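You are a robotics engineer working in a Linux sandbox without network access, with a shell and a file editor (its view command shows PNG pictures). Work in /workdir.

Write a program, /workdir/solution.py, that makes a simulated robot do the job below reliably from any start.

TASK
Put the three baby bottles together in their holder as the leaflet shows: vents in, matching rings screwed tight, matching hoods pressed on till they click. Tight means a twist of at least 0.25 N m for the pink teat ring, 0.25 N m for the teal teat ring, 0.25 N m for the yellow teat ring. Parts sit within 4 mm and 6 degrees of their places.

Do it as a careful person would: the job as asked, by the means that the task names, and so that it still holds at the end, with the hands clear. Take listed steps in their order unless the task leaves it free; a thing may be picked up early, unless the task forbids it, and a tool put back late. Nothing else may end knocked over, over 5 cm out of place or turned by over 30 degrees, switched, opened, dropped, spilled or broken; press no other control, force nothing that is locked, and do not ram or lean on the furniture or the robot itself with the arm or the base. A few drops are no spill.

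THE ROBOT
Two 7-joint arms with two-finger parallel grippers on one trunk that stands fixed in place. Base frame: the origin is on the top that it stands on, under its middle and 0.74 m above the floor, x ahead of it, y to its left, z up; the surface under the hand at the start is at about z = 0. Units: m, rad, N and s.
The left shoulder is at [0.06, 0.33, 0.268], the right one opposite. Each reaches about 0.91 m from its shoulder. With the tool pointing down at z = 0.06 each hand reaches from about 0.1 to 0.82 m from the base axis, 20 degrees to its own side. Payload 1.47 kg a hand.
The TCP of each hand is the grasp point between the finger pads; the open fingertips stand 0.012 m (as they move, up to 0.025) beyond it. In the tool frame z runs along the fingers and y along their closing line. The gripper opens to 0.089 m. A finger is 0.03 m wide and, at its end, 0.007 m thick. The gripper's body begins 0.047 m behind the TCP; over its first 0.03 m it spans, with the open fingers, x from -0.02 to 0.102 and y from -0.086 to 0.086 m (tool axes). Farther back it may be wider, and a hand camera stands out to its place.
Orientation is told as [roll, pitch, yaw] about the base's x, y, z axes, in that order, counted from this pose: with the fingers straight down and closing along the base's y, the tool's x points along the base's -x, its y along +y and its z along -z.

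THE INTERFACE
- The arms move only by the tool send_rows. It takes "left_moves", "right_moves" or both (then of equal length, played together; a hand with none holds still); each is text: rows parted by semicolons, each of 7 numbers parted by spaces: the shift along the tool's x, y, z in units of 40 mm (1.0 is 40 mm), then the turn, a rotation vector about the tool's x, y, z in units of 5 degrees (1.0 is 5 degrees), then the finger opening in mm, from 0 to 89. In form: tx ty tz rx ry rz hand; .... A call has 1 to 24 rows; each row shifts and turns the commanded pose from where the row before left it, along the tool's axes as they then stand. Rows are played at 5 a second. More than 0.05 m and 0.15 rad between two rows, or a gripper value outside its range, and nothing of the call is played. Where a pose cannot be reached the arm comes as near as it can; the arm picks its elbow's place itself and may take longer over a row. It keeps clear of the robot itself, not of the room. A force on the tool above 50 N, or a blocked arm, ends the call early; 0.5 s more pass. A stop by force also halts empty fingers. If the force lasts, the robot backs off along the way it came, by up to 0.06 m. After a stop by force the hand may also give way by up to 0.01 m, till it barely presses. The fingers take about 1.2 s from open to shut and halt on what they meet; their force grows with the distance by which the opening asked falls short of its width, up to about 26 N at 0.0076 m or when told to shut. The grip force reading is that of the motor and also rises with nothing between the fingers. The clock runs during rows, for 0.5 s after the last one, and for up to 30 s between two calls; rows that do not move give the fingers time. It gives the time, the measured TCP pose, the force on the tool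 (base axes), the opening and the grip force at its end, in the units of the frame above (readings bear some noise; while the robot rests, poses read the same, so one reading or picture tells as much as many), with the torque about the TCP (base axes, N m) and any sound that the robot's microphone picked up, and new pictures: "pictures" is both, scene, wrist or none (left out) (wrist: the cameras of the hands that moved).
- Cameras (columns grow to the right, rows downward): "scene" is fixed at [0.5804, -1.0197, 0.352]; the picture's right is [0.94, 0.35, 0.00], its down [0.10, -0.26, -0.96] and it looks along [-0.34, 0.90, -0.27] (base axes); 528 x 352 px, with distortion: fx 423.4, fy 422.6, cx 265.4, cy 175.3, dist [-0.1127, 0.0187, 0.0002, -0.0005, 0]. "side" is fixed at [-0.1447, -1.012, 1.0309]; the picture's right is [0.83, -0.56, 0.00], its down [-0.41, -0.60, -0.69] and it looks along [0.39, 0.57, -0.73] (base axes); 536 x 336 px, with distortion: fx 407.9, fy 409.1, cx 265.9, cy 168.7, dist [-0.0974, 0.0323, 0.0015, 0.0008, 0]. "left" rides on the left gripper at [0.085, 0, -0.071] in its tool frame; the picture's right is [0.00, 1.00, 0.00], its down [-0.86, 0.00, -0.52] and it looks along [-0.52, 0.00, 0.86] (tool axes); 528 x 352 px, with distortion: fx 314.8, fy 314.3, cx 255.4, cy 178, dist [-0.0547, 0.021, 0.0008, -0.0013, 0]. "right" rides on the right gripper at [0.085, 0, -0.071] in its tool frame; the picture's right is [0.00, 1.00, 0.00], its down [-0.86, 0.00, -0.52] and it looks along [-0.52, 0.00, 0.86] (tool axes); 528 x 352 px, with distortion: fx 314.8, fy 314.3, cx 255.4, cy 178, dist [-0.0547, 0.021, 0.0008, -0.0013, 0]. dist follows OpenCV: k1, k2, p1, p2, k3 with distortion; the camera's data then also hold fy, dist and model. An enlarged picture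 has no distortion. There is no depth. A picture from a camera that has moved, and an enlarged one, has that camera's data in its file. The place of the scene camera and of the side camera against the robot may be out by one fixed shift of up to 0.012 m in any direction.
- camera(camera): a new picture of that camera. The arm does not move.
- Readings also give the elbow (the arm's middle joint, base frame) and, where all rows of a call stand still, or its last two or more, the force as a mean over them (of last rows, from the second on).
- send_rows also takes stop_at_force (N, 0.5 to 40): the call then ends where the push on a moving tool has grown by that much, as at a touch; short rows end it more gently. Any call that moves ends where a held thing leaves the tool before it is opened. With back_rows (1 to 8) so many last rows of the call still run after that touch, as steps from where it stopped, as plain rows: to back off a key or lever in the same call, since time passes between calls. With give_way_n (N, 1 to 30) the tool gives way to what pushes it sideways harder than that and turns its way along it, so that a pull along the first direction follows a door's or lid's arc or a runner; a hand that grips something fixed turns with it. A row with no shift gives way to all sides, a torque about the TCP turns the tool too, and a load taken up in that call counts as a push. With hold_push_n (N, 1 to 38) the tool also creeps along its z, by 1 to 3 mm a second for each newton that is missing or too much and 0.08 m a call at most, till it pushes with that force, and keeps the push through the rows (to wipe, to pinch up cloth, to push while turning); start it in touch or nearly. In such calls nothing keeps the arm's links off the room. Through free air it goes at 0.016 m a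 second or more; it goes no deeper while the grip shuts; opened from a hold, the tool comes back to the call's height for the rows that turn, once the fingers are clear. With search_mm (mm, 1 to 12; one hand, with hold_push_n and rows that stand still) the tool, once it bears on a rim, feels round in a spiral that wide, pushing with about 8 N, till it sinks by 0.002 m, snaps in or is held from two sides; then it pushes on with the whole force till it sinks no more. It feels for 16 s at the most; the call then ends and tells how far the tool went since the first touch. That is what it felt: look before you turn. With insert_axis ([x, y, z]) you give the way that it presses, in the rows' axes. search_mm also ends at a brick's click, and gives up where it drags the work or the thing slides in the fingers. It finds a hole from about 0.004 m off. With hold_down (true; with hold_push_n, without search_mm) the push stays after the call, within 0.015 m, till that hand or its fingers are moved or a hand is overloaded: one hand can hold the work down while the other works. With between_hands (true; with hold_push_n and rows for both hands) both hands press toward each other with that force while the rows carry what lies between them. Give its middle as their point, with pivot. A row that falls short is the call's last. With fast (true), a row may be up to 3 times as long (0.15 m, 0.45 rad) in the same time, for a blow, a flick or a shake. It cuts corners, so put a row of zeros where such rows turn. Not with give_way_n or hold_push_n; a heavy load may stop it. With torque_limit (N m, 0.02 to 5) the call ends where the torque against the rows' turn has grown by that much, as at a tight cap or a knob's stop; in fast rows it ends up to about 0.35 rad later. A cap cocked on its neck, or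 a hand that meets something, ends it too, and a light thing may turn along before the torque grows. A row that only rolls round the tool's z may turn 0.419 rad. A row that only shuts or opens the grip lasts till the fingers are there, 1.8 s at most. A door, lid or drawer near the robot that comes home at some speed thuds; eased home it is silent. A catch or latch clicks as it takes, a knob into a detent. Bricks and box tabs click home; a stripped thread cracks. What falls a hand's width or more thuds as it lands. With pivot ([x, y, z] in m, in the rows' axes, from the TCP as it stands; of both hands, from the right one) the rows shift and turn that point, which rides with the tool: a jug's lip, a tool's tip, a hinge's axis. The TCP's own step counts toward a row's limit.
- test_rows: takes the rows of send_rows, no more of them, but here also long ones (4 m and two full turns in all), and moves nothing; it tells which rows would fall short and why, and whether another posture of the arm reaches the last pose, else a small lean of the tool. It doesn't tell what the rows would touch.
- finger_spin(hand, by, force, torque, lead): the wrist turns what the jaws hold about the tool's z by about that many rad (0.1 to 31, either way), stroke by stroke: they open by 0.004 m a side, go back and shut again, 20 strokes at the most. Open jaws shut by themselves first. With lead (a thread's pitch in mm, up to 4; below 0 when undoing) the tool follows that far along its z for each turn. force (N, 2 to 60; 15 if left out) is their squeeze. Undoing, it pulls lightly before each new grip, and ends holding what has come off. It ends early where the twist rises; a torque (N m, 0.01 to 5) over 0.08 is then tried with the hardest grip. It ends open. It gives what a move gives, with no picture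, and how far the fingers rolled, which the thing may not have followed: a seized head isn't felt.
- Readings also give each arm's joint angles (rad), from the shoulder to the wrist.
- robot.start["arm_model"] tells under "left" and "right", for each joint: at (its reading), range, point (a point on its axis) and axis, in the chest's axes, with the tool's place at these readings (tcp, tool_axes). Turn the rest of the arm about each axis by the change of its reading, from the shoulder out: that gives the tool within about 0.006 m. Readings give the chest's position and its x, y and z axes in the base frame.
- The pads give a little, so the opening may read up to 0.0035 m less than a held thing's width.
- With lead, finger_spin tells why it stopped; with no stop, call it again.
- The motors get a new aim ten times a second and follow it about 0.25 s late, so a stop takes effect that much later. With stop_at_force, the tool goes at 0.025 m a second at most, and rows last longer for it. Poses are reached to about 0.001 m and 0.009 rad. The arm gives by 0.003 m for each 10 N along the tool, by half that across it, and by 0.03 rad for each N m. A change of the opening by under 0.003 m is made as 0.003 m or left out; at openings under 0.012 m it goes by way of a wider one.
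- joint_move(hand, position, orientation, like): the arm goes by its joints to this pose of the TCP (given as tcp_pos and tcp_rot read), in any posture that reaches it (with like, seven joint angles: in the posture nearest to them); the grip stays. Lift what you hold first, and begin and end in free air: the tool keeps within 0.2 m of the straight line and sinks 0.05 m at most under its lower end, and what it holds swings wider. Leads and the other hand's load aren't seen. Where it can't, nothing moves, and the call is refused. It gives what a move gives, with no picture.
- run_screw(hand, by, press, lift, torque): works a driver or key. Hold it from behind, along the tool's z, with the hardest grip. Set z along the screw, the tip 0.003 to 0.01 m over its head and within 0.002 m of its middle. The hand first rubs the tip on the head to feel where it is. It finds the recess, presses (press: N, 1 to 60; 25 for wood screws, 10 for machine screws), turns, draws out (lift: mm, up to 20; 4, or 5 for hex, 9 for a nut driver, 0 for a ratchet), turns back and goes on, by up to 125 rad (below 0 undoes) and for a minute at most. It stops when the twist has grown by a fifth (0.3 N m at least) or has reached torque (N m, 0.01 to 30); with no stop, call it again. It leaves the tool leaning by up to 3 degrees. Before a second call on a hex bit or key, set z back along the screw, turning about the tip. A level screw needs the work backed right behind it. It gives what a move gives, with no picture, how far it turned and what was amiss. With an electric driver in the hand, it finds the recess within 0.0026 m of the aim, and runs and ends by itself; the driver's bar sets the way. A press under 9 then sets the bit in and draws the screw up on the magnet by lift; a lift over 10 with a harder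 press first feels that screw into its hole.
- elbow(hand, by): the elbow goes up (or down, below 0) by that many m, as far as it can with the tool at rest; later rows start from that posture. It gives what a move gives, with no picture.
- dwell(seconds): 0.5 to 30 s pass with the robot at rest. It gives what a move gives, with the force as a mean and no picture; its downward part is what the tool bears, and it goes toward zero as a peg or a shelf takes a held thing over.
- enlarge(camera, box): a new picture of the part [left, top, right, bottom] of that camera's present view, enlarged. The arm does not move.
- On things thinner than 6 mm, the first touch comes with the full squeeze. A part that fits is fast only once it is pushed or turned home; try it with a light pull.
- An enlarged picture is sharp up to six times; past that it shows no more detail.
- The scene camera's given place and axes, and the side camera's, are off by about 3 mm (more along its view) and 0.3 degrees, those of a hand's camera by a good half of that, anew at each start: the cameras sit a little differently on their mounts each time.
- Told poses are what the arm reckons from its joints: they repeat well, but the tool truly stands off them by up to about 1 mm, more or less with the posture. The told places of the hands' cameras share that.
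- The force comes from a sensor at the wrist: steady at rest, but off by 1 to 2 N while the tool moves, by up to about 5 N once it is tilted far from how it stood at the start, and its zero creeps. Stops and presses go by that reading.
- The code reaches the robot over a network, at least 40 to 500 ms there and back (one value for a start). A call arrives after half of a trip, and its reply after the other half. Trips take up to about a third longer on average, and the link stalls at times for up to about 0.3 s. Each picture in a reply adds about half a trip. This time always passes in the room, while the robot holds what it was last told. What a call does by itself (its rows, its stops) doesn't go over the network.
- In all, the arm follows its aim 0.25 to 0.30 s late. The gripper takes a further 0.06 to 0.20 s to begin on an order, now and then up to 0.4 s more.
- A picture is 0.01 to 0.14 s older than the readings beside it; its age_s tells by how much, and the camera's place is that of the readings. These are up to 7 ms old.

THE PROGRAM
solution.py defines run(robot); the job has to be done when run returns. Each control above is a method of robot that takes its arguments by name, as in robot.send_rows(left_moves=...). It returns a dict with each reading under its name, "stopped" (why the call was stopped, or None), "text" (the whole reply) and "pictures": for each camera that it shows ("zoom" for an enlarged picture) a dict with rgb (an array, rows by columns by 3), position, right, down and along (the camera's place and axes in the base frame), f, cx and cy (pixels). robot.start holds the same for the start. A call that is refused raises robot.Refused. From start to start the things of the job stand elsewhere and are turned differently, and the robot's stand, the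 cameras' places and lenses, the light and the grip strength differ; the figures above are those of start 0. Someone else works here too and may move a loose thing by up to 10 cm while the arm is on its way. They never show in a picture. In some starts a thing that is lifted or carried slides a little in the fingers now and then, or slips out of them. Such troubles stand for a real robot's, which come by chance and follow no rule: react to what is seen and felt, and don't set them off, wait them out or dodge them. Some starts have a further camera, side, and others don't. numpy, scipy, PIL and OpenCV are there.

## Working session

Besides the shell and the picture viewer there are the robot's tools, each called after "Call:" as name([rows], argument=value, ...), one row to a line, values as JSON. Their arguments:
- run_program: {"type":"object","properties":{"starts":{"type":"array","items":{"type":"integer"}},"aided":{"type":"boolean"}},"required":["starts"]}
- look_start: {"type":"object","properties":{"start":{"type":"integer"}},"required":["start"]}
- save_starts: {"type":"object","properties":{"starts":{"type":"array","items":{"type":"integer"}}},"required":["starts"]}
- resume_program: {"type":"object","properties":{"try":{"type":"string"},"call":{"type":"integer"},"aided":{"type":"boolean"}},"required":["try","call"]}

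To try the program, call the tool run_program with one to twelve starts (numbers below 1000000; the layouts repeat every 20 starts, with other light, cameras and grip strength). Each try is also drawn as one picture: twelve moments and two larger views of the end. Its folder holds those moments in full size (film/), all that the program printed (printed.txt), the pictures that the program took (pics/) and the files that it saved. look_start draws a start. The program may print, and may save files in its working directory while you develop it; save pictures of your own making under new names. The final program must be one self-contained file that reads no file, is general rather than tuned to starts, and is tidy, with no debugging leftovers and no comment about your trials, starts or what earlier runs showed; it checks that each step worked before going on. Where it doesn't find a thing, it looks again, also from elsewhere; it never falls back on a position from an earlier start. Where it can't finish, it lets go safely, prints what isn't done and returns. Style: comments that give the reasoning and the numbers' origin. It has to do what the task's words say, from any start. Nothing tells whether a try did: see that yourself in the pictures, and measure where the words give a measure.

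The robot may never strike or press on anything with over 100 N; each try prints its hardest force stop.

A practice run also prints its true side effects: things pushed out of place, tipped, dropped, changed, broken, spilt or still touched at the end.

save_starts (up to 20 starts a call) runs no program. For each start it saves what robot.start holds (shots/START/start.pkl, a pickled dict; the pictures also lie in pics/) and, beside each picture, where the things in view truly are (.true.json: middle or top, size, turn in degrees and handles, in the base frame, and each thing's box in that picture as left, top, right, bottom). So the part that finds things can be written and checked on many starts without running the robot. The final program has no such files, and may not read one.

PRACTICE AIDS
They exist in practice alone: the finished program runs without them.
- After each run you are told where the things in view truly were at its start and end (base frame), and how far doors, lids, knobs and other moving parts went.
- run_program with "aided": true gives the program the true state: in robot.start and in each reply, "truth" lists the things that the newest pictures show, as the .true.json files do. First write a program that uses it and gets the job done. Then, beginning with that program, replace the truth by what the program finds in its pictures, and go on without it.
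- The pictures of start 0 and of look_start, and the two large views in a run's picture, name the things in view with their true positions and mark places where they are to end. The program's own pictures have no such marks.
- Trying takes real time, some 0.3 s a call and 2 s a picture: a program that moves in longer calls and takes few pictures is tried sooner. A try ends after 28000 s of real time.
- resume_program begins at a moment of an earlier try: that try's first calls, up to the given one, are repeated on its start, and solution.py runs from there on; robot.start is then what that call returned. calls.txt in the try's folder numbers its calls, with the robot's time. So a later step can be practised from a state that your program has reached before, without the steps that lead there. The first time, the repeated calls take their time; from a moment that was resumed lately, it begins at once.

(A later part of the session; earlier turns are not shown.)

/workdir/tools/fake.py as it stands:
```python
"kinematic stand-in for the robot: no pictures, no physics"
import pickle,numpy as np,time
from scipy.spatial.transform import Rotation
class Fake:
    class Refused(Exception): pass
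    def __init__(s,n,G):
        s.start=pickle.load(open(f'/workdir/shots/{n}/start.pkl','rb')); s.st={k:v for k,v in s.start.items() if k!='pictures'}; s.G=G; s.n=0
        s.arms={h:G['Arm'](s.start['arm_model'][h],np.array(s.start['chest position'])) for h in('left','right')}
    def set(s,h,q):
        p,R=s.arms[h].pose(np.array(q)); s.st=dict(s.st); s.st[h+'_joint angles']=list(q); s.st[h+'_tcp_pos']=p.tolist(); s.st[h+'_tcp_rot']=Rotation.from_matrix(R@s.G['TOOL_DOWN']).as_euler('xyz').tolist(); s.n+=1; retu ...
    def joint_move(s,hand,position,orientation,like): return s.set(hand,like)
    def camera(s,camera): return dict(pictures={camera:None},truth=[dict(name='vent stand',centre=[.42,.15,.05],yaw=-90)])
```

```bash
cd /workdir && cat src/70_plans.py
```

```text
# ----------------------------------------------------------------------------- planning

# A way to have the hand at a part. part: as it then stands; (p, R): the tool's pose there;
# q: the postures from there back to where the empty hand hovers, at the given opening;
# lift: the corners of the loaded hand's path, from p on; q_lifted: the posture at its end.
Way = namedtuple("Way", "cost hand hold part p R q opening lift q_lifted")

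SPINS = np.radians(np.arange(0, 360, 15))
LEANS = np.radians([0, 180] + [sign * lean for lean in (15, 30, 40, 50, 60, 72, 87, 110, 135) for sign in (-1, 1)])


def way_back(p, R, opening):
    """The empty hand comes in along its own axis over the last 65 mm, which takes the fingertips
    past the tallest part. Gives where that begins, and where it hovers before, at travel height."""
    spheres, near = hand_spheres(opening), p - 0.065 * R[..., 2]
    slant = unit(UP - R[..., 2])
    lowest = near[..., 2] + (R[..., 2, :] @ spheres[:, :3].T - spheres[:, 3]).min(-1)
    rise = np.maximum((Mover.TRAVEL_HEIGHT - lowest) / np.maximum(slant[..., 2], 0.5), 0.03)
    return near, near + slant * rise[..., None]


def stations(corners):
    """Points along the lines between corners, closer at each line's start."""
    return np.stack([corners[0]] + [a + (b - a) * k for a, b in zip(corners, corners[1:]) for k in (0.15, 0.35, 0.6, 1)], -2)


def arc(p, R, centre, angles):
    """Poses swung clockwise, as seen from above, about the upright through centre."""
    swing = turn(-UP * np.asarray(angles)[:, None])
    return centre + (swing @ (p - centre)[..., None, :, None])[..., 0], swing @ R[..., None, :, :]


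class Planner:
    """Chooses hands, holds and postures for the scene as it stands. A cost of 1 is as bad as a
    tool that leans by 1 rad. The arm that is not being planned for is taken as parked.
    whim: a random cost of up to this much for each hold, so that a failed plan is not repeated."""

    def __init__(self, mover, whim=0.0):
        self.mover, self.scene, self.whim, self.known = mover, mover.scene, whim, {}

    def along(self, hand, q, p, R, spheres, skip, close):
        """Follow paths (p, R)[path, station] from postures q. Gives the postures and a cost at each
        station, infinite where it won't do. The things in close are those being worked on, whose
        places are known to a millimetre; the others get 2.5 mm at least, and 20 mm if they can."""
        mover, arm, shape = self.mover, self.mover.arms[hand], p.shape[:2]
        p, R = p.reshape(-1, 3), np.broadcast_to(R, shape + (3, 3)).reshape(-1, 3, 3)
        q, good = arm.follow(p, R, np.repeat(q, shape[1], 0), steps=9)
        things, table, robot = mover.gaps(hand, q, spheres, [skip, *close], mover.body(other(hand), mover.parked(other(hand))))
        points = p[:, None] + spheres[:, :3] @ np.swapaxes(R, 1, 2)
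        for thing in close:
            good &= (thing.distance(points) - spheres[:, 3]).min(1) > 0.001
        good &= (things > 0.0025) & (table > 0.002) & (robot > 0.01) & (arm.room(q) > 0)
        tight = np.clip(1 - np.array([things / 0.02, robot / 0.04, arm.room(q) / 0.3]), 0, 1)
        cost = np.where(good, [1.5, 1, 0.5] @ tight ** 2, np.inf).reshape(shape)
        q = q.reshape(shape + (7,))
        # Near a singular posture the joints race, and the robot would not follow as reckoned.
        cost[:, 1:] += np.where(np.abs(np.diff(q, axis=1)).max(2) > 0.6, np.inf, 0)
        return q, cost

    def ways(self, hand, hold, part, gape, under=(), lift=None):
        """The ways for a hand to come to a part with its fingers wider by gape, and if a lift is
        given, to go along that with the part; the best first."""
        opening, shut = hold.width + gape, hand_spheres(hold.width)
        # Round an upright part the spins are squared to the holder, whose wells leave little room.
        p, R = hold.tool_poses(part, SPINS + self.scene.holder.yaw * (part.tilt < 0.1))
        points = p[:, None] + shut[:, :3] @ np.swapaxes(R, 1, 2)
        free = (np.minimum(self.scene.distance(points, [hold.part]), points[..., 2]) - shut[:, 3]).min(1) > 0.001
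        q, index = self.mover.arms[hand].solve(p[free], R[free], (0, 0.7, -0.7), (1, -1)) if free.any() else ((), ())
        if not len(q):
            return []
        p, R = p[free][index], R[free][index]
        back, cost = self.along(hand, q, stations([p, *way_back(p, R, opening)]), R[:, None], hand_spheres(opening),
                                hold.part, [part, *under])
        cost, lifted = cost.max(1), q
        if lift is not None:
            path, more = self.along(hand, q, stations([p + step for step in lift]), R[:, None], shut, hold.part, under)
            cost, lifted = np.maximum(cost, more.max(1)), path[:, -1]
        # Best are an upright tool, level jaws, an upright elbow, a plain wrist and a short way there.
        cost += angle_between(R[..., 2], -UP) ** 2 + 2 * R[:, 2, 1] ** 2 + np.abs(q) @ [0, 0, 0.15, 0, 0.08, 0, 0.03]
        cost += 0.04 * norm((q - self.mover.joints(hand)) * JOINT_WEIGHTS) + 30 * (0.02 - gape)
        cost += self.whim * self.mover.random.uniform()
        return [Way(cost[i], hand, hold, part, p[i], R[i], back[i], opening, lift, lifted[i])
                for i in np.argsort(cost) if cost[i] < np.inf]

    def gaps_along(self, part, path, skip):
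        """A part's gaps to the other things as it is shifted along a path."""
        spheres, steps = part.spheres(), np.vstack([np.linspace(a, b, 30) for a, b in zip(path, path[1:])])
        return (self.scene.distance(spheres[:, :3] + steps[:, None], skip) - spheres[:, 3]).min(1)

    def lifts(self, part, skip):
        """Paths that take a part up to travel height: straight up, or else drawn out from under
        something first."""
        spheres = part.spheres()
        top = UP * max(part.shape.entry + 0.05, Mover.TRAVEL_HEIGHT - (spheres[:, 2] - spheres[:, 3]).min())
        straight, paths = [0 * UP, top], []
        for path in [straight] + [[0 * UP, 0.008 * UP, 0.008 * UP + out, top + out] for far in (0.03, 0.06, 0.1)
                                  for out in far * heading(SPINS[::2])]:
            gaps = self.gaps_along(part, path, skip)
            if gaps.min() > min(0.003, gaps[0] - 0.001):
                if path is straight:
                    break
                paths.append((norm(path[2]) - 4 * min(gaps[-30:].min(), 0.012), path))
        return [path for _, path in sorted(paths, key=lambda pair: pair[0])[:5]] or [straight]

    def carrying(self, hand, hold, pose, under=()):
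        """The ways to take a part up from a pose, which are also those to set it down there."""
        if under and hold.shape is VENT:
            pose = self.over_rim(hold, pose)
            if pose.base[2] > VENT.seat + 0.025:  # that would be dropping it
                return []
        found = []
        for lift, gape in itertools.product(self.lifts(pose, [hold.part, *under]), (0.02, 0.011)):
            if not found or (found[0].cost > 1.5 and gape < 0.02):
                found = sorted(found + self.ways(hand, hold, pose, gape, under, lift), key=lambda way: way.cost)
        return found

    @staticmethod
    def over_rim(hold, seat):
        """The fingers reach below a vent's flange, so it is let go where they clear the bottle's
        rim by 3 mm, and slides home by its weight."""
        pads = hand_spheres(hold.width)
        pads = pads[pads[:, 2] > -0.02]
        lowest = seat.base[2] + ((pads[:, :3] - hold.base) @ hold.axis - pads[:, 3]).min()
        return seat.copy(seat.base + UP * max(BOTTLE.seat + BOTTLE.height + 0.003 - lowest, 0))

    def transfer(self, part, start, end, under=(), hold=Hold.by_waist):
        """Ways to pick a part up at start with a hold that also lets it be put at end, or None."""
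        def options(hand, lean, pose, below):
            key = hand, hold, lean, part, pose
                self.known[key] = self.carrying(hand, hold(part, lean), pose, below)

        def blind(lean):  # a vent whose flange faces the camera hides its tube
            return 0.8 * (part.shape is VENT and 0.4 < lean < 1.2)

        def least_cost(lean):
            return (abs(lean) - start.tilt) ** 2 + (abs(lean) - end.tilt) ** 2 + blind(lean)

        best, cost = None, 7.0
        for lean, hand in itertools.product(sorted(LEANS, key=least_cost), HANDS):
            # Between them the two ends always cost some 0.4 more than their leaning does.
            if least_cost(lean) + 0.4 < cost and self.known.get((hand, hold, lean, part, end), True):
                picks = options(hand, lean, start, ())
                puts = picks and options(hand, lean, end, under)
                if puts and picks[0].cost + puts[0].cost + blind(lean) < cost:
                    best, cost = picks, picks[0].cost + puts[0].cost + blind(lean)
        return best

    def table_poses(self, part):
        """Poses on free spots of the table that both arms reach; its usual way of resting first."""
        spots = np.array([(x, y, 0) for x in np.arange(0.14, 0.53, 0.025) for y in np.arange(-0.35, 0.36, 0.025)])
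        room = self.scene.distance(spots + 0.02 * UP, [part])
        score, chosen = np.minimum(room, 0.11) - 0.12 * norm(spots - [0.33, 0, 0]) - (room < 0.05), []
        for i in np.argsort(-score):
            if score[i] > -0.5 and len(chosen) < 5 and all(norm(spots[i] - spot) > 0.1 for spot in chosen):
                chosen.append(spots[i])
        for tilt, spot in itertools.product(part.shape.rests[:1 if part.shape is VENT else 2], chosen):
            for towards in SPINS[::4] if tilt else [0]:
                pose = part.rested(tilt, towards, spot)
                if (self.scene.distance(pose.spheres()[:, :3], [part]) - pose.spheres()[:, 3]).min() > 0.015:
                    yield pose

    def direct(self, part, seat, under):
        return self.transfer(part, part, seat, under)

    def detour(self, part, seat, under, hold=Hold.by_waist):
        """Ways to pick a part up and lay it on the table so that it can be taken to its seat."""
        for pose in self.table_poses(part):
            picks = self.transfer(part, part, pose, hold=hold)
            if picks and self.transfer(part, pose, seat, under):
                return picks

    def detour_by_tube(self, part, seat, under):
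        return part.shape is VENT and self.detour(part, seat, under, Hold.by_tube)

    def laying(self, hand, hold, seat=None, under=()):
        """Ways to lay a held part on the table; if possible so that it can be taken to its seat."""
        first = None
        for pose in self.table_poses(hold.part):
            puts = self.carrying(hand, hold, pose)
            if puts and (seat is None or self.transfer(hold.part, pose, seat, under)):
                return puts
            first = first or puts
        return first

    def pushing(self, part, seat, under):
        """Ways to slide a part that lies against something out along its length, with the shut
        fingertips behind one end (or on a vent's cone), 12 mm above its axis."""
        ends = (1, 0.045 if part.shape is VENT else -0.024), (-1, part.shape.height + 0.024)
        for far, (sense, z) in itertools.product((0.05, 0.08, 0.11), ends if abs(part.axis[2]) < 0.6 else ()):
            shift = sense * far * unit(part.axis * [1, 1, 0])
            if (self.gaps_along(part, [0 * UP, shift], [part]).min() > -0.008
                    and self.transfer(part, part.copy(part.base + shift), seat, under)):
                stroke = shift * (1 + 0.01 / far)  # the fingers start 10 mm short of it
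                ways = [way for hand in HANDS for lean in np.radians([-110, -87, -72, 72, 87, 110])
                        for way in self.ways(hand, Hold(part, lean, z, 0, finger_reach(0.012) + 0.012, 0.012), part, 0,
                                             lift=[0 * UP, stroke, shift + 0.01 * UP, shift + 0.12 * UP])]
                if ways:
                    return sorted(ways, key=lambda way: way.cost)

    def pressing(self, stack):
        """Ways to bring the shut fingertips 5 mm over a hood's flat top; if the tool has to lean,
        their lower corner goes over the middle."""
        hood = stack[-1]
        holds = [Hold(hood, lean, HOOD.height, -0.012 * np.sign(lean), finger_reach(0.012) + 0.005, 0.012)
                 for lean in np.radians([0, -15, 15, -30, 30])]
        return sorted((way for hand in HANDS for hold in holds for way in self.ways(hand, hold, hood, 0, stack[:-1])),
                      key=lambda way: way.cost)

    def steadying(self, hand, stack):
        """Ways to hold a bottle from the side, midway between the holder and the ring. The camera
        goes underneath, to be out of the other hand's way; it lets the tool lean by 60 degrees."""
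        found = {}
        for lean in np.radians([-60, -48, -36]):
            ways = self.ways(hand, Hold(stack[0], lean, 0.058, 0, 0.010, BOTTLE.waist[1]), stack[0], 0.012, stack[1:])
            for way in ways:  # for each spin, the best with the elbow leaning either way
                found.setdefault((lean, *way.p.round(5), round(way.q[0, 2] / 0.7)), way)
        return sorted(found.values(), key=lambda way: way.cost - 0.8 * angle_between(way.R[:, 2], -UP) ** 2)[:30]

    def screwing(self, stack):
        """A bottle spins in its well, so it takes both hands. Gives plans, the best first: (cost,
        the way of the hand that turns the ring, its stroke in rad, the way of the steadying hand)."""
        ring, plans, angles = stack[-1], [], np.arange(0, 2.1, 0.25)
        steadying = {hand: self.steadying(other(hand), stack) for hand in HANDS}
        for lean, hand in itertools.product(np.radians([0, -15, 15, -30, 30]), HANDS):
            hold = Hold.by_waist(ring, lean)
            ways = self.ways(hand, hold, ring, 0.012, stack[:-1])[:50] if steadying[hand] else []
            if not ways or (lean and len(plans) > 3):
                continue
            spheres = hand_spheres(ways[0].opening)
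            p, R, back = (np.array([getattr(way, name) for way in ways]) for name in ("p", "R", "q"))
            stroke, cost = self.along(hand, back[:, 0], *arc(p, R, ring.base, angles), spheres, ring, stack[:-1])
            centres, radii = self.padded(hand, np.concatenate([stroke, back], 1), spheres)
            for steady in steadying[hand]:
                theirs, their_radii = self.padded(steady.hand, steady.q, hand_spheres(steady.opening))
                gaps = sphere_gaps(centres, radii, theirs[0], their_radii)
                # The turning hand waits at its hover while the other comes in.
                waiting = sphere_gaps(centres[:, -1:], radii, theirs, their_radii).min(1)
                clear = (gaps[:, :len(angles)] > 0.002) & (cost < np.inf)
                length = angles[np.maximum(np.cumprod(clear, 1).sum(1) - 1, 0)]
                length *= (gaps[:, len(angles):].min(1) > 0.002) & (waiting > 0.005)
                total = [way.cost + steady.cost for way in ways] + 1.5 / np.maximum(length, 1e-3)
                best = np.argmin(total)
                if length[best] > 0:
                    plans.append((total[best], ways[best], length[best], steady))
        return sorted(plans, key=lambda plan: plan[0])

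    def padded(self, hand, q, spheres):
        """An arm's spheres, those of its links 8 mm fatter: the robot places its elbow itself."""
        centres, radii = self.mover.arms[hand].spheres(q.reshape(-1, 7), spheres)
        return centres.reshape(q.shape[:-1] + (-1, 3)), radii + 0.008 * (np.arange(len(radii)) < len(ARM_SPHERES))
```

```bash
cd /workdir && cat src/80_job.py; cat tools/x_log.py; cat tools/rv.py
```

```text
# ----------------------------------------------------------------------------- the job


class Replan(Trouble):
    """Things are about where they were, but not quite as the plan had them; no survey is needed."""


class Job:
    """Works through the leaflet's steps: bottles into their wells, vents, teat rings, hoods.
    Each step is chosen from the scene as it is then believed to be, so that after any trouble
    it is enough to back out and look."""

    PATIENCE = 8  # troubles in a row at one well before it is left as it is
    TIGHT = 0.31  # N m: the 0.25 asked, 0.04 that the thread takes to run, and the sensor's noise
    PITCH = 0.004 / (2 * np.pi)  # m that a ring sinks for each rad

    def __init__(self, robot):
        self.scene = Scene()
        self.mover = Mover(robot, self.scene)
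        self.eyes = Eyes(self.mover)
        self.exits = []  # for each hand that is in among the things: (hand, opening, corners of its way out)
        self.troubles = Counter()  # by well
        self.well = None  # the one being worked on
        self.doubt = True  # does the table have to be surveyed?

    # --- what to do next

    def stage(self, colour):
        """How many of the leaflet's steps are done in a well."""
        stack = self.scene.stacks[colour]
        return len(stack) - bool(stack and stack[-1].shape in (RING, HOOD) and not stack[-1].fast)

    def due(self):
        wells = [colour for colour in COLOURS if self.stage(colour) < len(SHAPES) and self.troubles[colour] < self.PATIENCE]
        return [colour for colour in wells if self.stage(colour) == min(map(self.stage, wells))]

    def work(self):
        checked = False
        for _ in range(150):  # some 35 steps are needed
            try:
                self.withdraw()
                if self.doubt and not any(self.mover.load.values()):
                    self.eyes.survey()
                    self.doubt, checked = False, True
                if self.due():
                    checked = False
                    self.step()
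                elif checked or any(self.mover.load.values()):
                    return
                else:
                    self.doubt = True  # a last look over it all
            except Trouble as trouble:
                print(f"Trouble: {trouble}.")
                self.doubt = self.doubt or not isinstance(trouble, Replan)
                self.troubles.update([self.well] if self.well else COLOURS)
                self.well = None
                if min(self.troubles[colour] for colour in COLOURS) > self.PATIENCE:
                    return

    def step(self):
        scene, wells = self.scene, self.due()
        planner = Planner(self.mover, whim=0.5 * max(max(self.troubles[colour] for colour in wells) - 1, 0))
        for hand in HANDS:
            if self.mover.load[hand]:
                return self.deliver(planner, hand, wells)
        for self.well in wells:
            stack = scene.stacks[self.well]
            if len(stack) > self.stage(self.well):
                (self.screw if stack[-1].shape is RING else self.click)(planner, stack)
                stack[-1].fast, self.troubles[self.well] = True, 0
                return
        tasks = [(part, colour) for part in scene.loose() for colour in wells if part.seen and scene.fits(part, colour)]
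        for plan, act in ((planner.direct, self.pick), (planner.detour, self.pick), (planner.pushing, self.push),
                          (planner.detour_by_tube, self.pick)):
            for part, self.well in tasks:
                ways = plan(part, scene.seat(part, self.well), scene.under(self.well))
                if ways:
                    return act(ways)
        raise Trouble(f"the {tasks[-1][0]} can't be reached" if tasks else f"a part for the {self.well} bottle is missing")

    def deliver(self, planner, hand, wells):
        """Take a held part to its seat; or to the table, if this hold won't do or keeps failing, or
        if the hand is needed for a survey."""
        scene, hold, seat, under = self.scene, self.mover.load[hand], None, ()
        for self.well in (colour for colour in wells if scene.fits(hold.part, colour)):
            seat, under = scene.seat(hold.part, self.well), scene.under(self.well)
            ways = not self.doubt and self.troubles[self.well] % 4 != 3 and planner.carrying(hand, hold, seat, under)
            if ways:
                return self.put(ways, self.well)
        self.put(planner.laying(hand, hold, seat, under))
        self.troubles.update([self.well])

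    def finish(self):
        """Lay down what is held, take the arms away, and tell what is left."""
        mover = self.mover
        for hand in 2 * HANDS:
            try:
                self.withdraw()
                if mover.load[hand]:
                    self.put(Planner(mover).laying(hand, mover.load[hand]))
                mover.park(hand)
            except Trouble as trouble:
                print(f"Trouble: {trouble}.")
        steps = ("bottle in its well", "vent in", "teat ring screwed tight", "hood clicked on")
        left = [f"{colour}: {', '.join(steps[self.stage(colour):])}" for colour in COLOURS if self.stage(colour) < len(steps)]
        print("Not done: " + "; ".join(left) + "." if left else "All three bottles are put together.")

    # --- getting in and out

    def reach(self, ways, loaded=False):
        """Travel to the start of the first of these ways to which there is a route."""
        for way in (ways or [])[:6]:
            self.mover.use(way.hand)
            if not loaded:
                self.mover.grip(way.hand, way.opening)
            if self.mover.travel(way.hand, way.q_lifted if loaded else way.q[-1]):
                return way
        raise Trouble("there is no clear way")

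    def approach(self, way, colour=None):
        """From its hover, bring an empty hand to a loose part, or to the stack in a well. It looks
        twice on the way, since things may have been moved. Gives the tool's pose there."""
        mover, hand, part, p, R = self.mover, way.hand, way.hold.part, way.p, way.R
        near, hover = way_back(p, R, way.opening) - p
        self.exits.append((hand, way.opening, [p + near, p + hover]))
        for offset in (hover, near):
            mover.slide(hand, p + offset, R)
            self.look(hand, part.middle, colour, None if colour else part)
            p, R = self.corrected(way, part)
        mover.slide(hand, p - 0.06 * R[:, 2], R)
        self.exits[-1] = hand, way.opening, way_back(p, R, way.opening)
        mover.slide(hand, p, stop_at_force=5)
        return p, R

    def look(self, hand, point, colour=None, part=None):
        """Take a close look at a well or at a loose part, and at what stands round it."""
        view = self.eyes.close_view(hand, point)
        if part and not self.eyes.shows([view], part):
            raise Trouble(f"the {part} is not where it was")
        if colour and self.eyes.well_shows(view, colour) is False:
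            raise Trouble(f"the {self.scene.under(colour)[-1]} is not in its place")
        if self.troubles[self.well] < 3:  # what has outlasted several surveys is a trick of the light
            self.eyes.check_round(view, point)

    @staticmethod
    def corrected(way, part):
        """The tool's pose for a part as it is now known, if the plan's clearances still hold there."""
        p, R = way.hold.tool_pose(part, way.R)
        if norm(p - way.p) > 0.007 or norm(turn_between(R, way.R)) > 0.1:
            raise Replan(f"the {part} is a little off")
        return p, R

    def withdraw(self):
        """Take the hands out of tight places as they came, the last one in first."""
        mover = self.mover
        self.check_loads()
        while self.exits:
            hand, opening, corners = self.exits.pop()
            if opening and abs(mover.asked[hand] - opening) > 0.001:
                mover.grip(hand, opening)
            for corner in corners:
                for _ in range(2):  # a part that slips out stops the move
                    if corner[2] < mover.pose(hand)[0][2] - 0.002 or not mover.rows(hand, corner):
                        break
        self.check_loads()

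    def check_loads(self):
        """The fingers shut further once a part has slipped out."""
        for hand, hold in self.mover.load.items():
            if hold and self.mover.opening(hand) < 0.6 * hold.width:
                hold.part.base, self.mover.load[hand] = self.mover.pose(hand)[0], None
                raise Trouble(f"the {hold.part} has slipped out")

    # --- taking and putting

    def close_on(self, hand, hold):
        self.mover.grip(hand, 0)
        if abs(self.mover.opening(hand) - hold.width + 0.001) > 0.004:  # the pads give up to 3.5 mm
            raise Trouble(f"the fingers have missed the {hold.part}")

    def pick(self, ways):
        way = self.reach(ways)
        p = self.approach(way)[0]
        self.close_on(way.hand, way.hold)
        self.mover.load[way.hand], way.hold.part.seen = way.hold, False
        self.exits[-1] = way.hand, None, [p + step for step in way.lift[1:]]
        self.withdraw()

    def push(self, ways):
        way = self.reach(ways)
        p, part = self.approach(way)[0], way.hold.part
        self.mover.rows(way.hand, p + way.lift[1], stop_at_force=4)
        shift = (self.mover.pose(way.hand)[0] - p) * [1, 1, 0]
        self.exits[-1] = way.hand, None, [p + shift + step - way.lift[1] for step in way.lift[2:]]
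        part.base = part.base + shift - 0.01 * unit(shift)
        self.doubt = True  # it may have rolled
        self.troubles.update([self.well])

    def put(self, ways, colour=None):
        """Set the held part into a well, or on the table. It may have slid in the fingers, so it is
        measured with its place in one picture from above, and again just before they meet."""
        scene, mover = self.scene, self.mover
        way = self.reach(ways, loaded=True)
        hand, hold, part, p, R = way.hand, way.hold, way.hold.part, way.p, way.R
        hanging = colour and part.shape is VENT
        self.exits.append((hand, None, [p + step for step in way.lift[1:]]))
        above = UP * (0.012 + (part.shape.entry if colour else 0.01))
        for offset in (way.lift[-1], above):
            mover.slide(hand, p + offset, R)
            self.check_loads()
            self.look(hand, way.part.middle, colour)
            seat = scene.seat(part, colour) if colour else way.part
            goal = Planner.over_rim(hold, seat) if hanging else seat
            p, R = self.corrected(way, goal)
        mover.slide(hand, p + above, R)
        free = mover.force(hand)[2]
        mover.rows(hand, p - UP * (0 if hanging else 0.004), stop_at_force=3)
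        if hanging:
            self.look(hand, seat.middle, colour)  # a tube that has met the rim swings aside
        elif colour:
            self.work_in(hand, free, p[2], ring=part.shape is RING)
        self.check_loads()
        now = hold.carried(*mover.pose(hand))
        if now.base[2] > goal.base[2] + 0.004 or norm(now.base - goal.base) > 0.012:
            raise Replan(f"the {part} does not go down")
        mover.press(hand, 0.5, free, deepest=np.inf)
        self.exits[-1] = hand, way.opening, way_back(*mover.pose(hand), way.opening)
        mover.load[hand] = None
        part.put(seat)
        if colour:
            scene.stacks[colour].append(part)
        self.withdraw()
        self.look(hand, seat.middle, colour, None if colour else part)
        if colour:
            self.troubles[colour] = 0

    def work_in(self, hand, free, height, ring):
        """A part that is a millimetre or two off catches on the rim. A light push slides it in, well
        short of the 20 N at which it would slide in the fingers; failing that, it feels round."""
        mover = self.mover
        if ring or mover.pose(hand)[0][2] > height + 0.002:
            mover.press(hand, 11, free, deepest=height - 0.004)
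        if mover.pose(hand)[0][2] > height + 0.0035:
            mover.rows(hand, hold_push_n=10, search_mm=4, insert_axis=(-UP @ mover.aim[hand][1]).tolist())

    # --- fastening

    def screw(self, planner, stack):
        """One hand holds the bottle while the other turns the ring, stroke by stroke."""
        mover, ring = self.mover, stack[-1]
        way, stroke, steady = self.take_places(planner.screwing(stack))
        self.approach(steady, ring.colour)
        self.close_on(steady.hand, steady.hold)
        hand, (p, R) = way.hand, self.approach(way, ring.colour)
        turned, start = 0.0, ring.base[2]
        while turned < 8 * np.pi:  # the thread has 1.4 turns, and up to one more may pass before it takes
            free, zero = mover.force(hand)[2], self.twist(hand, ring)
            self.close_on(hand, way.hold)
            mover.press(hand, 5, free, deepest=p[2] - 0.008)
            angle = self.turn_ring(hand, ring, stroke, zero)
            twist, turned = self.twist(hand, ring) - zero, turned + angle
            ring.base[2] = max(start - self.PITCH * turned, RING_HOME)
            if twist >= self.TIGHT:
                ring.base[2] = RING_HOME
                return self.withdraw()
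            mover.grip(hand, way.opening)
            self.swing(hand, ring, -angle, sink=False)
            p = way.hold.tool_pose(ring, R)[0]
            mover.slide(hand, p, R)
        raise Trouble(f"the {ring} does not tighten")

    def take_places(self, plans):
        """The turning hand goes to its hover first: the other arm's shoulder would be in its way."""
        mover = self.mover
        for _, way, stroke, steady in plans[:8]:
            mover.use(way.hand)
            mover.grip(way.hand, way.opening)
            mover.grip(steady.hand, steady.opening)
            if mover.travel(way.hand, way.q[-1]) and mover.travel(steady.hand, steady.q[-1]):
                return way, stroke, steady
        raise Trouble("there is no room to screw the ring on")

    def twist(self, hand, ring):
        """The torque on the tool about a ring's axis, against screwing it on."""
        lever = self.mover.pose(hand)[0] - ring.base
        return self.mover.state[hand + "_torque"][2] + np.cross(lever, self.mover.force(hand))[2]

    def swing(self, hand, ring, angle, sink=True, **options):
        """Swing the tool clockwise about a ring, sinking with the thread. Gives how far it went."""
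        mover = self.mover
        before, angles = mover.pose(hand)[1], np.linspace(0, angle, int(abs(angle) / (0.1 if sink else 0.14)) + 2)[1:]
        p, R = arc(*mover.aim[hand], ring.base, angles)
        mover.trace(hand, list(zip(p - UP * sink * self.PITCH * angles[:, None], R)), **options)
        return -(before @ turn_between(before, mover.pose(hand)[1]))[2]

    def turn_ring(self, hand, ring, stroke, zero):
        """One stroke. The twist grows by 0.08 N m for each 0.1 rad once the ring is down, and a stop
        takes that long, so the last of it is done in small steps."""
        turned = 0.0
        while turned < stroke - 0.04 and self.twist(hand, ring) - zero < self.TIGHT:
            if self.twist(hand, ring) - zero < 0.1:
                angle = self.swing(hand, ring, stroke - turned, torque_limit=0.08)
            else:
                angle = self.swing(hand, ring, 0.04)
            if angle < 0.01:
                break
            turned += angle
        return turned

    def click(self, planner, stack):
        """Press a hood down with the shut fingertips, a few newtons at a time, till it is heard."""
        mover, hood = self.mover, stack[-1]
        way = self.reach(planner.pressing(stack))
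        hand, p = way.hand, self.approach(way, hood.colour)[0]
        free, mover.heard = mover.force(hand)[2], ""
        if not mover.rows(hand, p - 0.012 * UP, stop_at_force=3):
            raise Trouble(f"the {hood} is not to be felt")
        for newtons in range(12, 39, 4):  # push fits take up to 30 N
            mover.press(hand, newtons, free, deepest=p[2] - 0.012)
            if "snap" in mover.heard or "click" in mover.heard:
                return self.withdraw()
        raise Trouble(f"the {hood} does not click")


RING_HOME = 0.1135  # the height of a tight ring's foot


def run(robot):
    job = Job(robot)
    job.work()
    job.finish()


# ---- development logging (not part of the final program)
import time as _time, pickle as _pk, traceback as _tb, builtins as _bi
np.set_printoptions(precision=4,suppress=True,linewidth=220)
_L=open('log.txt','w'); _J={}; _N=Counter(); _T=[]
def _log(*a):
    m=_J.get('job'); _bi.print('%6.1f %5.0f #%d'%(m.mover.state['t'] if m else 0,_time.process_time(),_N['calls']),*a,file=_L,flush=True)
def print(*a):
    _log('PRINT',*a); _T.append(' '.join(map(str,a)))
    if str(a[0]).startswith('Trouble'):
        _N['tr']+=1; _log('   at',[f.name for f in _tb.extract_tb(__import__('sys').exc_info()[2])][1:])
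        if _N['tr']<12 and _J.get('last'): _pk.dump(_J['last'],open('tr%02d.pkl'%_N['tr'],'wb'))
def _snap(sc): return dict(parts=[(p.base.copy(),p.axis.copy(),p.seen,p.resting,p.fast) for p in sc.parts],fix=[x and (x.base.copy(),x.yaw) for x in(sc.holder,sc.stand,sc.leaflet)],order=sc.holder and sc.holder.order,stacks={c:[sc.parts.index(p) for p in s] for c,s in sc.stacks.items()})
_NAME={'bottle':'%s bottle','vent':'vent tube%.0s','teat ring':'%s teat ring','hood':'%s bottle hood'}
def _err(part,truth):
    T=[t for t in truth or() if t['name']==(_NAME[part.shape.name]%part.colour if isinstance(part,Part) else 'bottle holder')]
    if not T: return '?'
    if not isinstance(part,Part): return '%s dyaw %.1f'%(((part.base-T[0]['centre'])*1e3).round(1)[:2],(np.degrees(part.yaw)-T[0]['yaw']+90)%180-90)
    t=min(T,key=lambda t:norm(part.middle-t['centre'])); return '%s tilt %.0f/%.0f'%(((part.middle-t['centre'])*1e3).round(1),np.degrees(part.tilt),t['tilt'])
class _R:
    def __init__(s,r): s.r=r; s.start=r.start; s.Refused=r.Refused
    def __getattr__(s,n):
        def f(**a):
            _N['calls']+=1; q0=n=='joint_move' and _J['job'].mover.joints(a['hand'])
            if _J['job'].mover.state['t']>TMAX or _N['tr']>TRMAX: raise RuntimeError('dev limit')
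            try: d=getattr(s.r,n)(**a)
            except s.Refused as e: _log('  REFUSED',n,str(e)[:150],a.get('hand'),np.round(q0,2),np.round(a.get('like',0),2),'other',_J['job'].mover.joints(other(a.get('hand'))).round(2)); raise
            if n=='camera': _J['pic']=d; _N['pics']+=1
            elif n=='send_rows':
                h='left' if 'left_moves' in a else 'right'
                _log('    rows',h[0],a[h+'_moves'].count(';')+1,{k:v for k,v in a.items() if 'moves' not in k and k!='insert_axis'} or '',d[h+'_tcp_pos'],'F',d[h+'_wrist_force'],'Tz',d[h+'_torque'][2],'op',d[h+'_opening'],(d['stopped'] or '')[:140],d.get('heard') or '')
            elif n=='joint_move':
                e=np.abs(np.array(d[a['hand']+'_joint angles'])-a['like']).max()
                if e>.3 or d['stopped'] or d.get('heard'): _log('    JM',a['hand'],'off %.2f'%e,d['stopped'],d.get('heard'),q0.round(2),np.round(a['like'],2),np.round(d[a['hand']+'_joint angles'],2),'other',_J['job'].mover.joints(other(a['hand'])).round(2))
            return d
        return f
def _wrap(cls,name,show):
    f=getattr(cls,name)
    def g(self,*a,**k):
        _log(name,show(self,*a,**k)); return f(self,*a,**k)
    setattr(cls,name,g)
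def _w(w): return w and '%s %s lean %.0f cost %.1f at %s'%(w.hand,w.hold.part,np.degrees(w.hold.lean),w.cost,w.p)
for _n in('pick','push','put'): _wrap(Job,_n,lambda s,w,c=None:'%s %s'%(_w(w and w[0]),c or ''))
for _n in('screw','click'): _wrap(Job,_n,lambda s,p,st:st[-1])
_wrap(Job,'approach',lambda s,w,c=None:_w(w))
_survey=Eyes.survey
def _sv(self):
    _log('survey'); _J['views']=[]; pre=_snap(self.scene)
    try: _survey(self)
    finally:
        V,_J['views']=_J['views'],None; _N['sv']+=1; truth=[t for v in V for t in v['reply'].get('truth') or()]
        if 1<_N['sv']<5 or any(not p.seen for p in self.scene.parts) and _N['sv']<7: _pk.dump(dict(views=V,pre=pre,post=_snap(self.scene)),open('sv%02d.pkl'%_N['sv'],'wb'))
        _log('  surveyed',len(V),'unseen',[str(p) for p in self.scene.parts if not p.seen],{c:len(s) for c,s in self.scene.stacks.items()},self.scene.holder and self.scene.holder.order)
        if truth: _log('  err',_err(self.scene.holder,truth),[_err(p,truth) for p in self.scene.parts if p.seen])
Eyes.survey=_sv
_ml=Eyes.measure_load
def _m(v,h,p,R):
    b=_ml(v,h,p,R); _J['sup']=edge_support([v],b); return b
Eyes.measure_load=staticmethod(_m)
_view=Eyes.view
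def _vw(self,hand,depth=2.0):
    h=self.mover.load[hand]; before=h and (h.base.copy(),h.axis.copy()); sn=_snap(self.scene)
    v=_view(self,hand,depth); _J['view']=v
    rec=dict(hand=hand,depth=depth,reply=_J['pic'],state={k:x for k,x in self.mover.state.items() if k!='pictures'},mounts={k:m.copy() for k,m in self.mounts.items()},scene=sn,load=h and (self.scene.parts.index(h.part),h.lean,h.z,h.width,*before))
    if _J.get('views') is not None: _J['views'].append(rec)
    else:
        _J['last']=rec
        if KEEP: _N['kept']+=1; _pk.dump(rec,open('v%03d.pkl'%_N['kept'],'wb'))
    if h: _log('   load',h.part,'moved',((h.at(h.z)-before[0]-h.z*before[1])*1e3).round(1),'%.1f deg'%np.degrees(angle_between(h.axis,before[1])),'sup %.2f'%_J['sup'],'err',_err(h.carried(*self.mover.pose(hand)),_J['pic'].get('truth')))
    return v
Eyes.view=_vw
_look=Job.look
def _lk(self,hand,point,colour=None,part=None):
    t=part or (self.scene.stacks[colour][-1] if colour and self.scene.stacks[colour] else self.scene.holder if colour else None); b=t and t.middle.copy()
    try: _look(self,hand,point,colour,part)
    finally:
        v=_J['view']
        if t: _log('   look',_N['kept'],t,'moved',((t.middle-b)*1e3).round(1),'ev %.2f/%.2f'%evidence([v],t),'edge %d/%d'%edge_counts([v],t,self.scene.things()),'err',_err(t,_J['pic'].get('truth')))
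Job.look=_lk
KEEP=False; TMAX=1500; TRMAX=12
def run(robot):
    if 'arm_model' not in robot.start: robot.start['arm_model']=MODEL0
    job=_J['job']=Job(_R(robot))
    try: job.work(); job.finish()
    except Exception: _log(_tb.format_exc()); _T.append(_tb.format_exc()[-100:])
    _bi.print('t=%.0f cpu=%.0f calls=%d pics=%d'%(job.mover.state['t'],_time.process_time(),_N['calls'],_N['pics']),' | '.join(x.replace('Trouble: ','')[:110] for x in _T)[-900:])
"rebuild a logged view: rv.load(file) -> eyes, view"
import sys,pickle; sys.path.insert(0,'/workdir/tools'); sys.path.insert(0,'/workdir')
import numpy as np, cv2, solution as S
from solution import *
from fake import Fake
np.set_printoptions(precision=4,suppress=True,linewidth=200)
def set_scene(sc,sn):
    for p,(b,a,s,r,f) in zip(sc.parts,sn['parts']): p.base,p.axis,p.seen,p.resting,p.fast=b.copy(),a.copy(),s,r,f
    sc.holder,sc.stand,sc.leaflet=[x and K(*x) for x,K in zip(sn['fix'],(Holder,Stand,Leaflet))]
    if sc.holder: sc.holder.order=sn['order']
    sc.stacks={c:[sc.parts[i] for i in s] for c,s in sn['stacks'].items()}
def start_of(f): return int(f.split('_start')[1].split('/')[0])
def make(f,rec):
    sc=Scene(); fk=Fake(start_of(f)%20,vars(S)); m=Mover(fk,sc); e=Eyes(m); set_scene(sc,rec['scene'])
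    for h in HANDS: e.mounts[h][:]=rec['mounts'][h]
    return e
def view(e,rec):
    m=e.mover; m.state=rec['state']; m.robot.camera=lambda camera:rec['reply']; m.load={h:None for h in HANDS}
    if rec['load']:
        i,lean,z,w,b,a=rec['load']; h=Hold(e.scene.parts[i],lean,z,0,0,w); h.base,h.axis=b.copy(),a.copy(); m.load[rec['hand']]=h
    return e.view(rec['hand'],rec['depth'])
def load(f):
    rec=pickle.load(open(f,'rb')); e=make(f,rec); return e,view(e,rec),rec
PAL=np.array([(0,0,0),(60,110,60),(200,200,200),(0,0,0),(0,0,0),(0,0,0),(255,100,160),(0,200,180),(255,210,0),(80,150,255)],np.uint8)
def draw(e,v,things=None,K=1,labels=True):
    im=cv2.resize(np.clip(v.image,0,255).astype(np.uint8),None,fx=K,fy=K,interpolation=cv2.INTER_CUBIC)
    held=[h.carried(*e.mover.pose(k)) for k,h in e.mover.load.items() if h]
    for t in (things or e.scene.things())+held:
        P,px,_,_=v.outline(t)
        hid=hidden(P,v.position,[o for o in e.scene.things() if o is not t]) if len(P) else []
        for (x,y),h in zip(px,hid): cv2.circle(im,(int((x+.5)*K),int((y+.5)*K)),0 if K==1 else 1,(90,90,255) if h else (255,0,0),-1)
    return np.hstack([im,cv2.resize(PAL[v.labels],None,fx=K,fy=K,interpolation=cv2.INTER_NEAREST)]) if labels else im
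def save(ims,n,f='/workdir/out/rv.png'):
    while len(ims)%n: ims.append(ims[0]*0)
    cv2.imwrite(f,np.vstack([np.hstack(ims[i:i+n]) for i in range(0,len(ims),n)])[...,::-1])
if __name__=='__main__':
    d=sys.argv[1]; save([draw(*load(f'{d}/{n}.pkl')[:2]) for n in sys.argv[2:]],2)
```

```bash
cd /workdir && for s in 1 5 9 10; do echo "== $s"; grep -v "    rows" runs/024_start$s/log.txt | grep -B6 -E "PRINT Trouble: the blue vent (does not|is a little)" | cut -c1-190; done
```

```text
== 1
 205.1    17 #130    look 20 pink bottle moved [-0.4 -1.6  0. ] ev 0.53/0.96 edge 93/98 err [-0.2 -1.4  0. ] tilt 0/0
 205.1    17 #130 PRINT Trouble: something has been moved.
 205.1    17 #130    at ['step', 'deliver', 'g', 'put', '_lk', 'look', 'check_round']
 207.2    18 #131 put left blue vent lean -40 cost 3.1 at [0.3455 0.2091 0.0448] 
 210.7    18 #133   REFUSED joint_move it found no way there; nothing moved left [ 0.34 -0.24  0.08  2.39 -0.7   0.65 -0.07] [-0.34 -0.18 -0.16  2.53 -1.5  -1.38 -0.21] other [-1.3  -0.35 -0
 218.5    18 #139    load blue vent moved [  5.    0.  -13.2] 27.2 deg sup 0.91 err [ 4.9 -3.4 -5.8] tilt 103/100
 218.5    18 #139 PRINT Trouble: the blue vent is a little off.
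== 5
 305.4    22 #150    load blue vent moved [-1.8  0.5  0.7] 1.5 deg sup 0.75 err [-0.9 -1.8  0.6] tilt 2/1
 305.4    22 #150    look 19 pink bottle moved [0. 0. 0.] ev 0.00/0.00 edge 0/0 err [-0.8 -0.3  0. ] tilt 0/0
 307.3    22 #152    load blue vent moved [-0.3  0.1  0.4] 0.3 deg sup 0.75 err [-0.7 -1.9 -0. ] tilt 1/1
 307.3    22 #152    look 20 pink bottle moved [0. 0. 0.] ev 0.00/0.00 edge 0/0 err [-0.8 -0.3  0. ] tilt 0/0
 314.1    22 #155    load blue vent moved [-8.   0.1 20.2] 27.1 deg sup 0.34 err [-20.7 -38.4  -5.1] tilt 27/1
 314.1    22 #155    look 21 pink bottle moved [1.1 0.7 0. ] ev 0.55/0.95 edge 90/99 err [0.3 0.4 0. ] tilt 0/0
 314.1    22 #155 PRINT Trouble: the blue vent does not go down.
 314.1    22 #155    at ['step', 'deliver', 'g', 'put']
 316.8    22 #156 put right blue vent lean -40 cost 0.1 at [ 0.2519 -0.0427  0.1627] pink
 319.8    22 #159    load blue vent moved [  5.   -0.1 -13.7] 28.8 deg sup 0.88 err [-2.5 -5.6 -5.9] tilt 29/26
 319.8    22 #159    look 22 pink bottle moved [-0.9 -1.3  0. ] ev 0.52/0.95 edge 30/43 err [-0.6 -0.9  0. ] tilt 0/0
 319.8    22 #159 PRINT Trouble: the blue vent is a little off.
== 9
 348.8    33 #242    load blue vent moved [-1.1  0.2 -0.1] 0.6 deg sup 0.77 err [1.2 1.8 1. ] tilt 1/1
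 348.8    33 #242    look 29 teal bottle moved [0. 0. 0.] ev 0.00/0.00 edge 0/0 err [0.  0.5 0. ] tilt 0/0
 350.1    33 #244    load blue vent moved [-0.2  0.1  0.1] 0.0 deg sup 0.76 err [1.5 1.3 0.7] tilt 0/1
 350.1    33 #244    look 30 teal bottle moved [0. 0. 0.] ev 0.00/0.00 edge 0/0 err [0.  0.5 0. ] tilt 0/0
 356.2    33 #247    load blue vent moved [ 0.3 -0.1  2.4] 36.4 deg sup 0.26 err [-19.5 -20.8   9. ] tilt 36/1
 356.2    34 #247    look 31 teal bottle moved [2.1 1.2 0. ] ev 0.30/0.77 edge 80/82 err [2.1 1.7 0. ] tilt 0/0
 356.2    34 #247 PRINT Trouble: the blue vent does not go down.
 356.2    34 #247    at ['step', 'deliver', 'g', 'put']
 358.5    34 #248 put left blue vent lean -60 cost 0.2 at [ 0.3406 -0.1288  0.1564] teal
 362.6    34 #251    load blue vent moved [-3.1  0.   4.6] 38.6 deg sup 0.94 err [-2.2  3.6 -2.1] tilt 38/37
 362.6    34 #251    look 32 teal bottle moved [0. 0. 0.] ev 0.00/0.00 edge 0/0 err [2.1 1.7 0. ] tilt 0/0
 362.6    34 #251 PRINT Trouble: the blue vent is a little off.
== 10
 532.7    42 #299    look 37 blue vent moved [-0.2  0.  -0.4] ev 0.87/0.90 edge 107/107 err [ 1.  -0.3 -0.6] tilt 79/80
 540.9    42 #303 put right blue vent lean 72 cost 2.3 at [ 0.3171 -0.2248  0.1508] yellow
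 547.9    42 #307    load blue vent moved [-0.9  0.4  1. ] 0.6 deg sup 0.66 err [0.6 0.  0.1] tilt 1/1
 547.9    42 #307    look 38 yellow bottle moved [0. 0. 0.] ev 0.00/0.00 edge 0/0 err [-0.2  0.3  0. ] tilt 0/0
 549.1    42 #309    load blue vent moved [-4.5  0.   4.9] 6.9 deg sup 0.81 err [-8.   2.7 -5.6] tilt 7/2
 549.1    42 #309    look 39 yellow bottle moved [0. 0. 0.] ev 0.00/0.00 edge 0/0 err [-0.2  0.3  0. ] tilt 0/0
 549.1    42 #309 PRINT Trouble: the blue vent is a little off.
```

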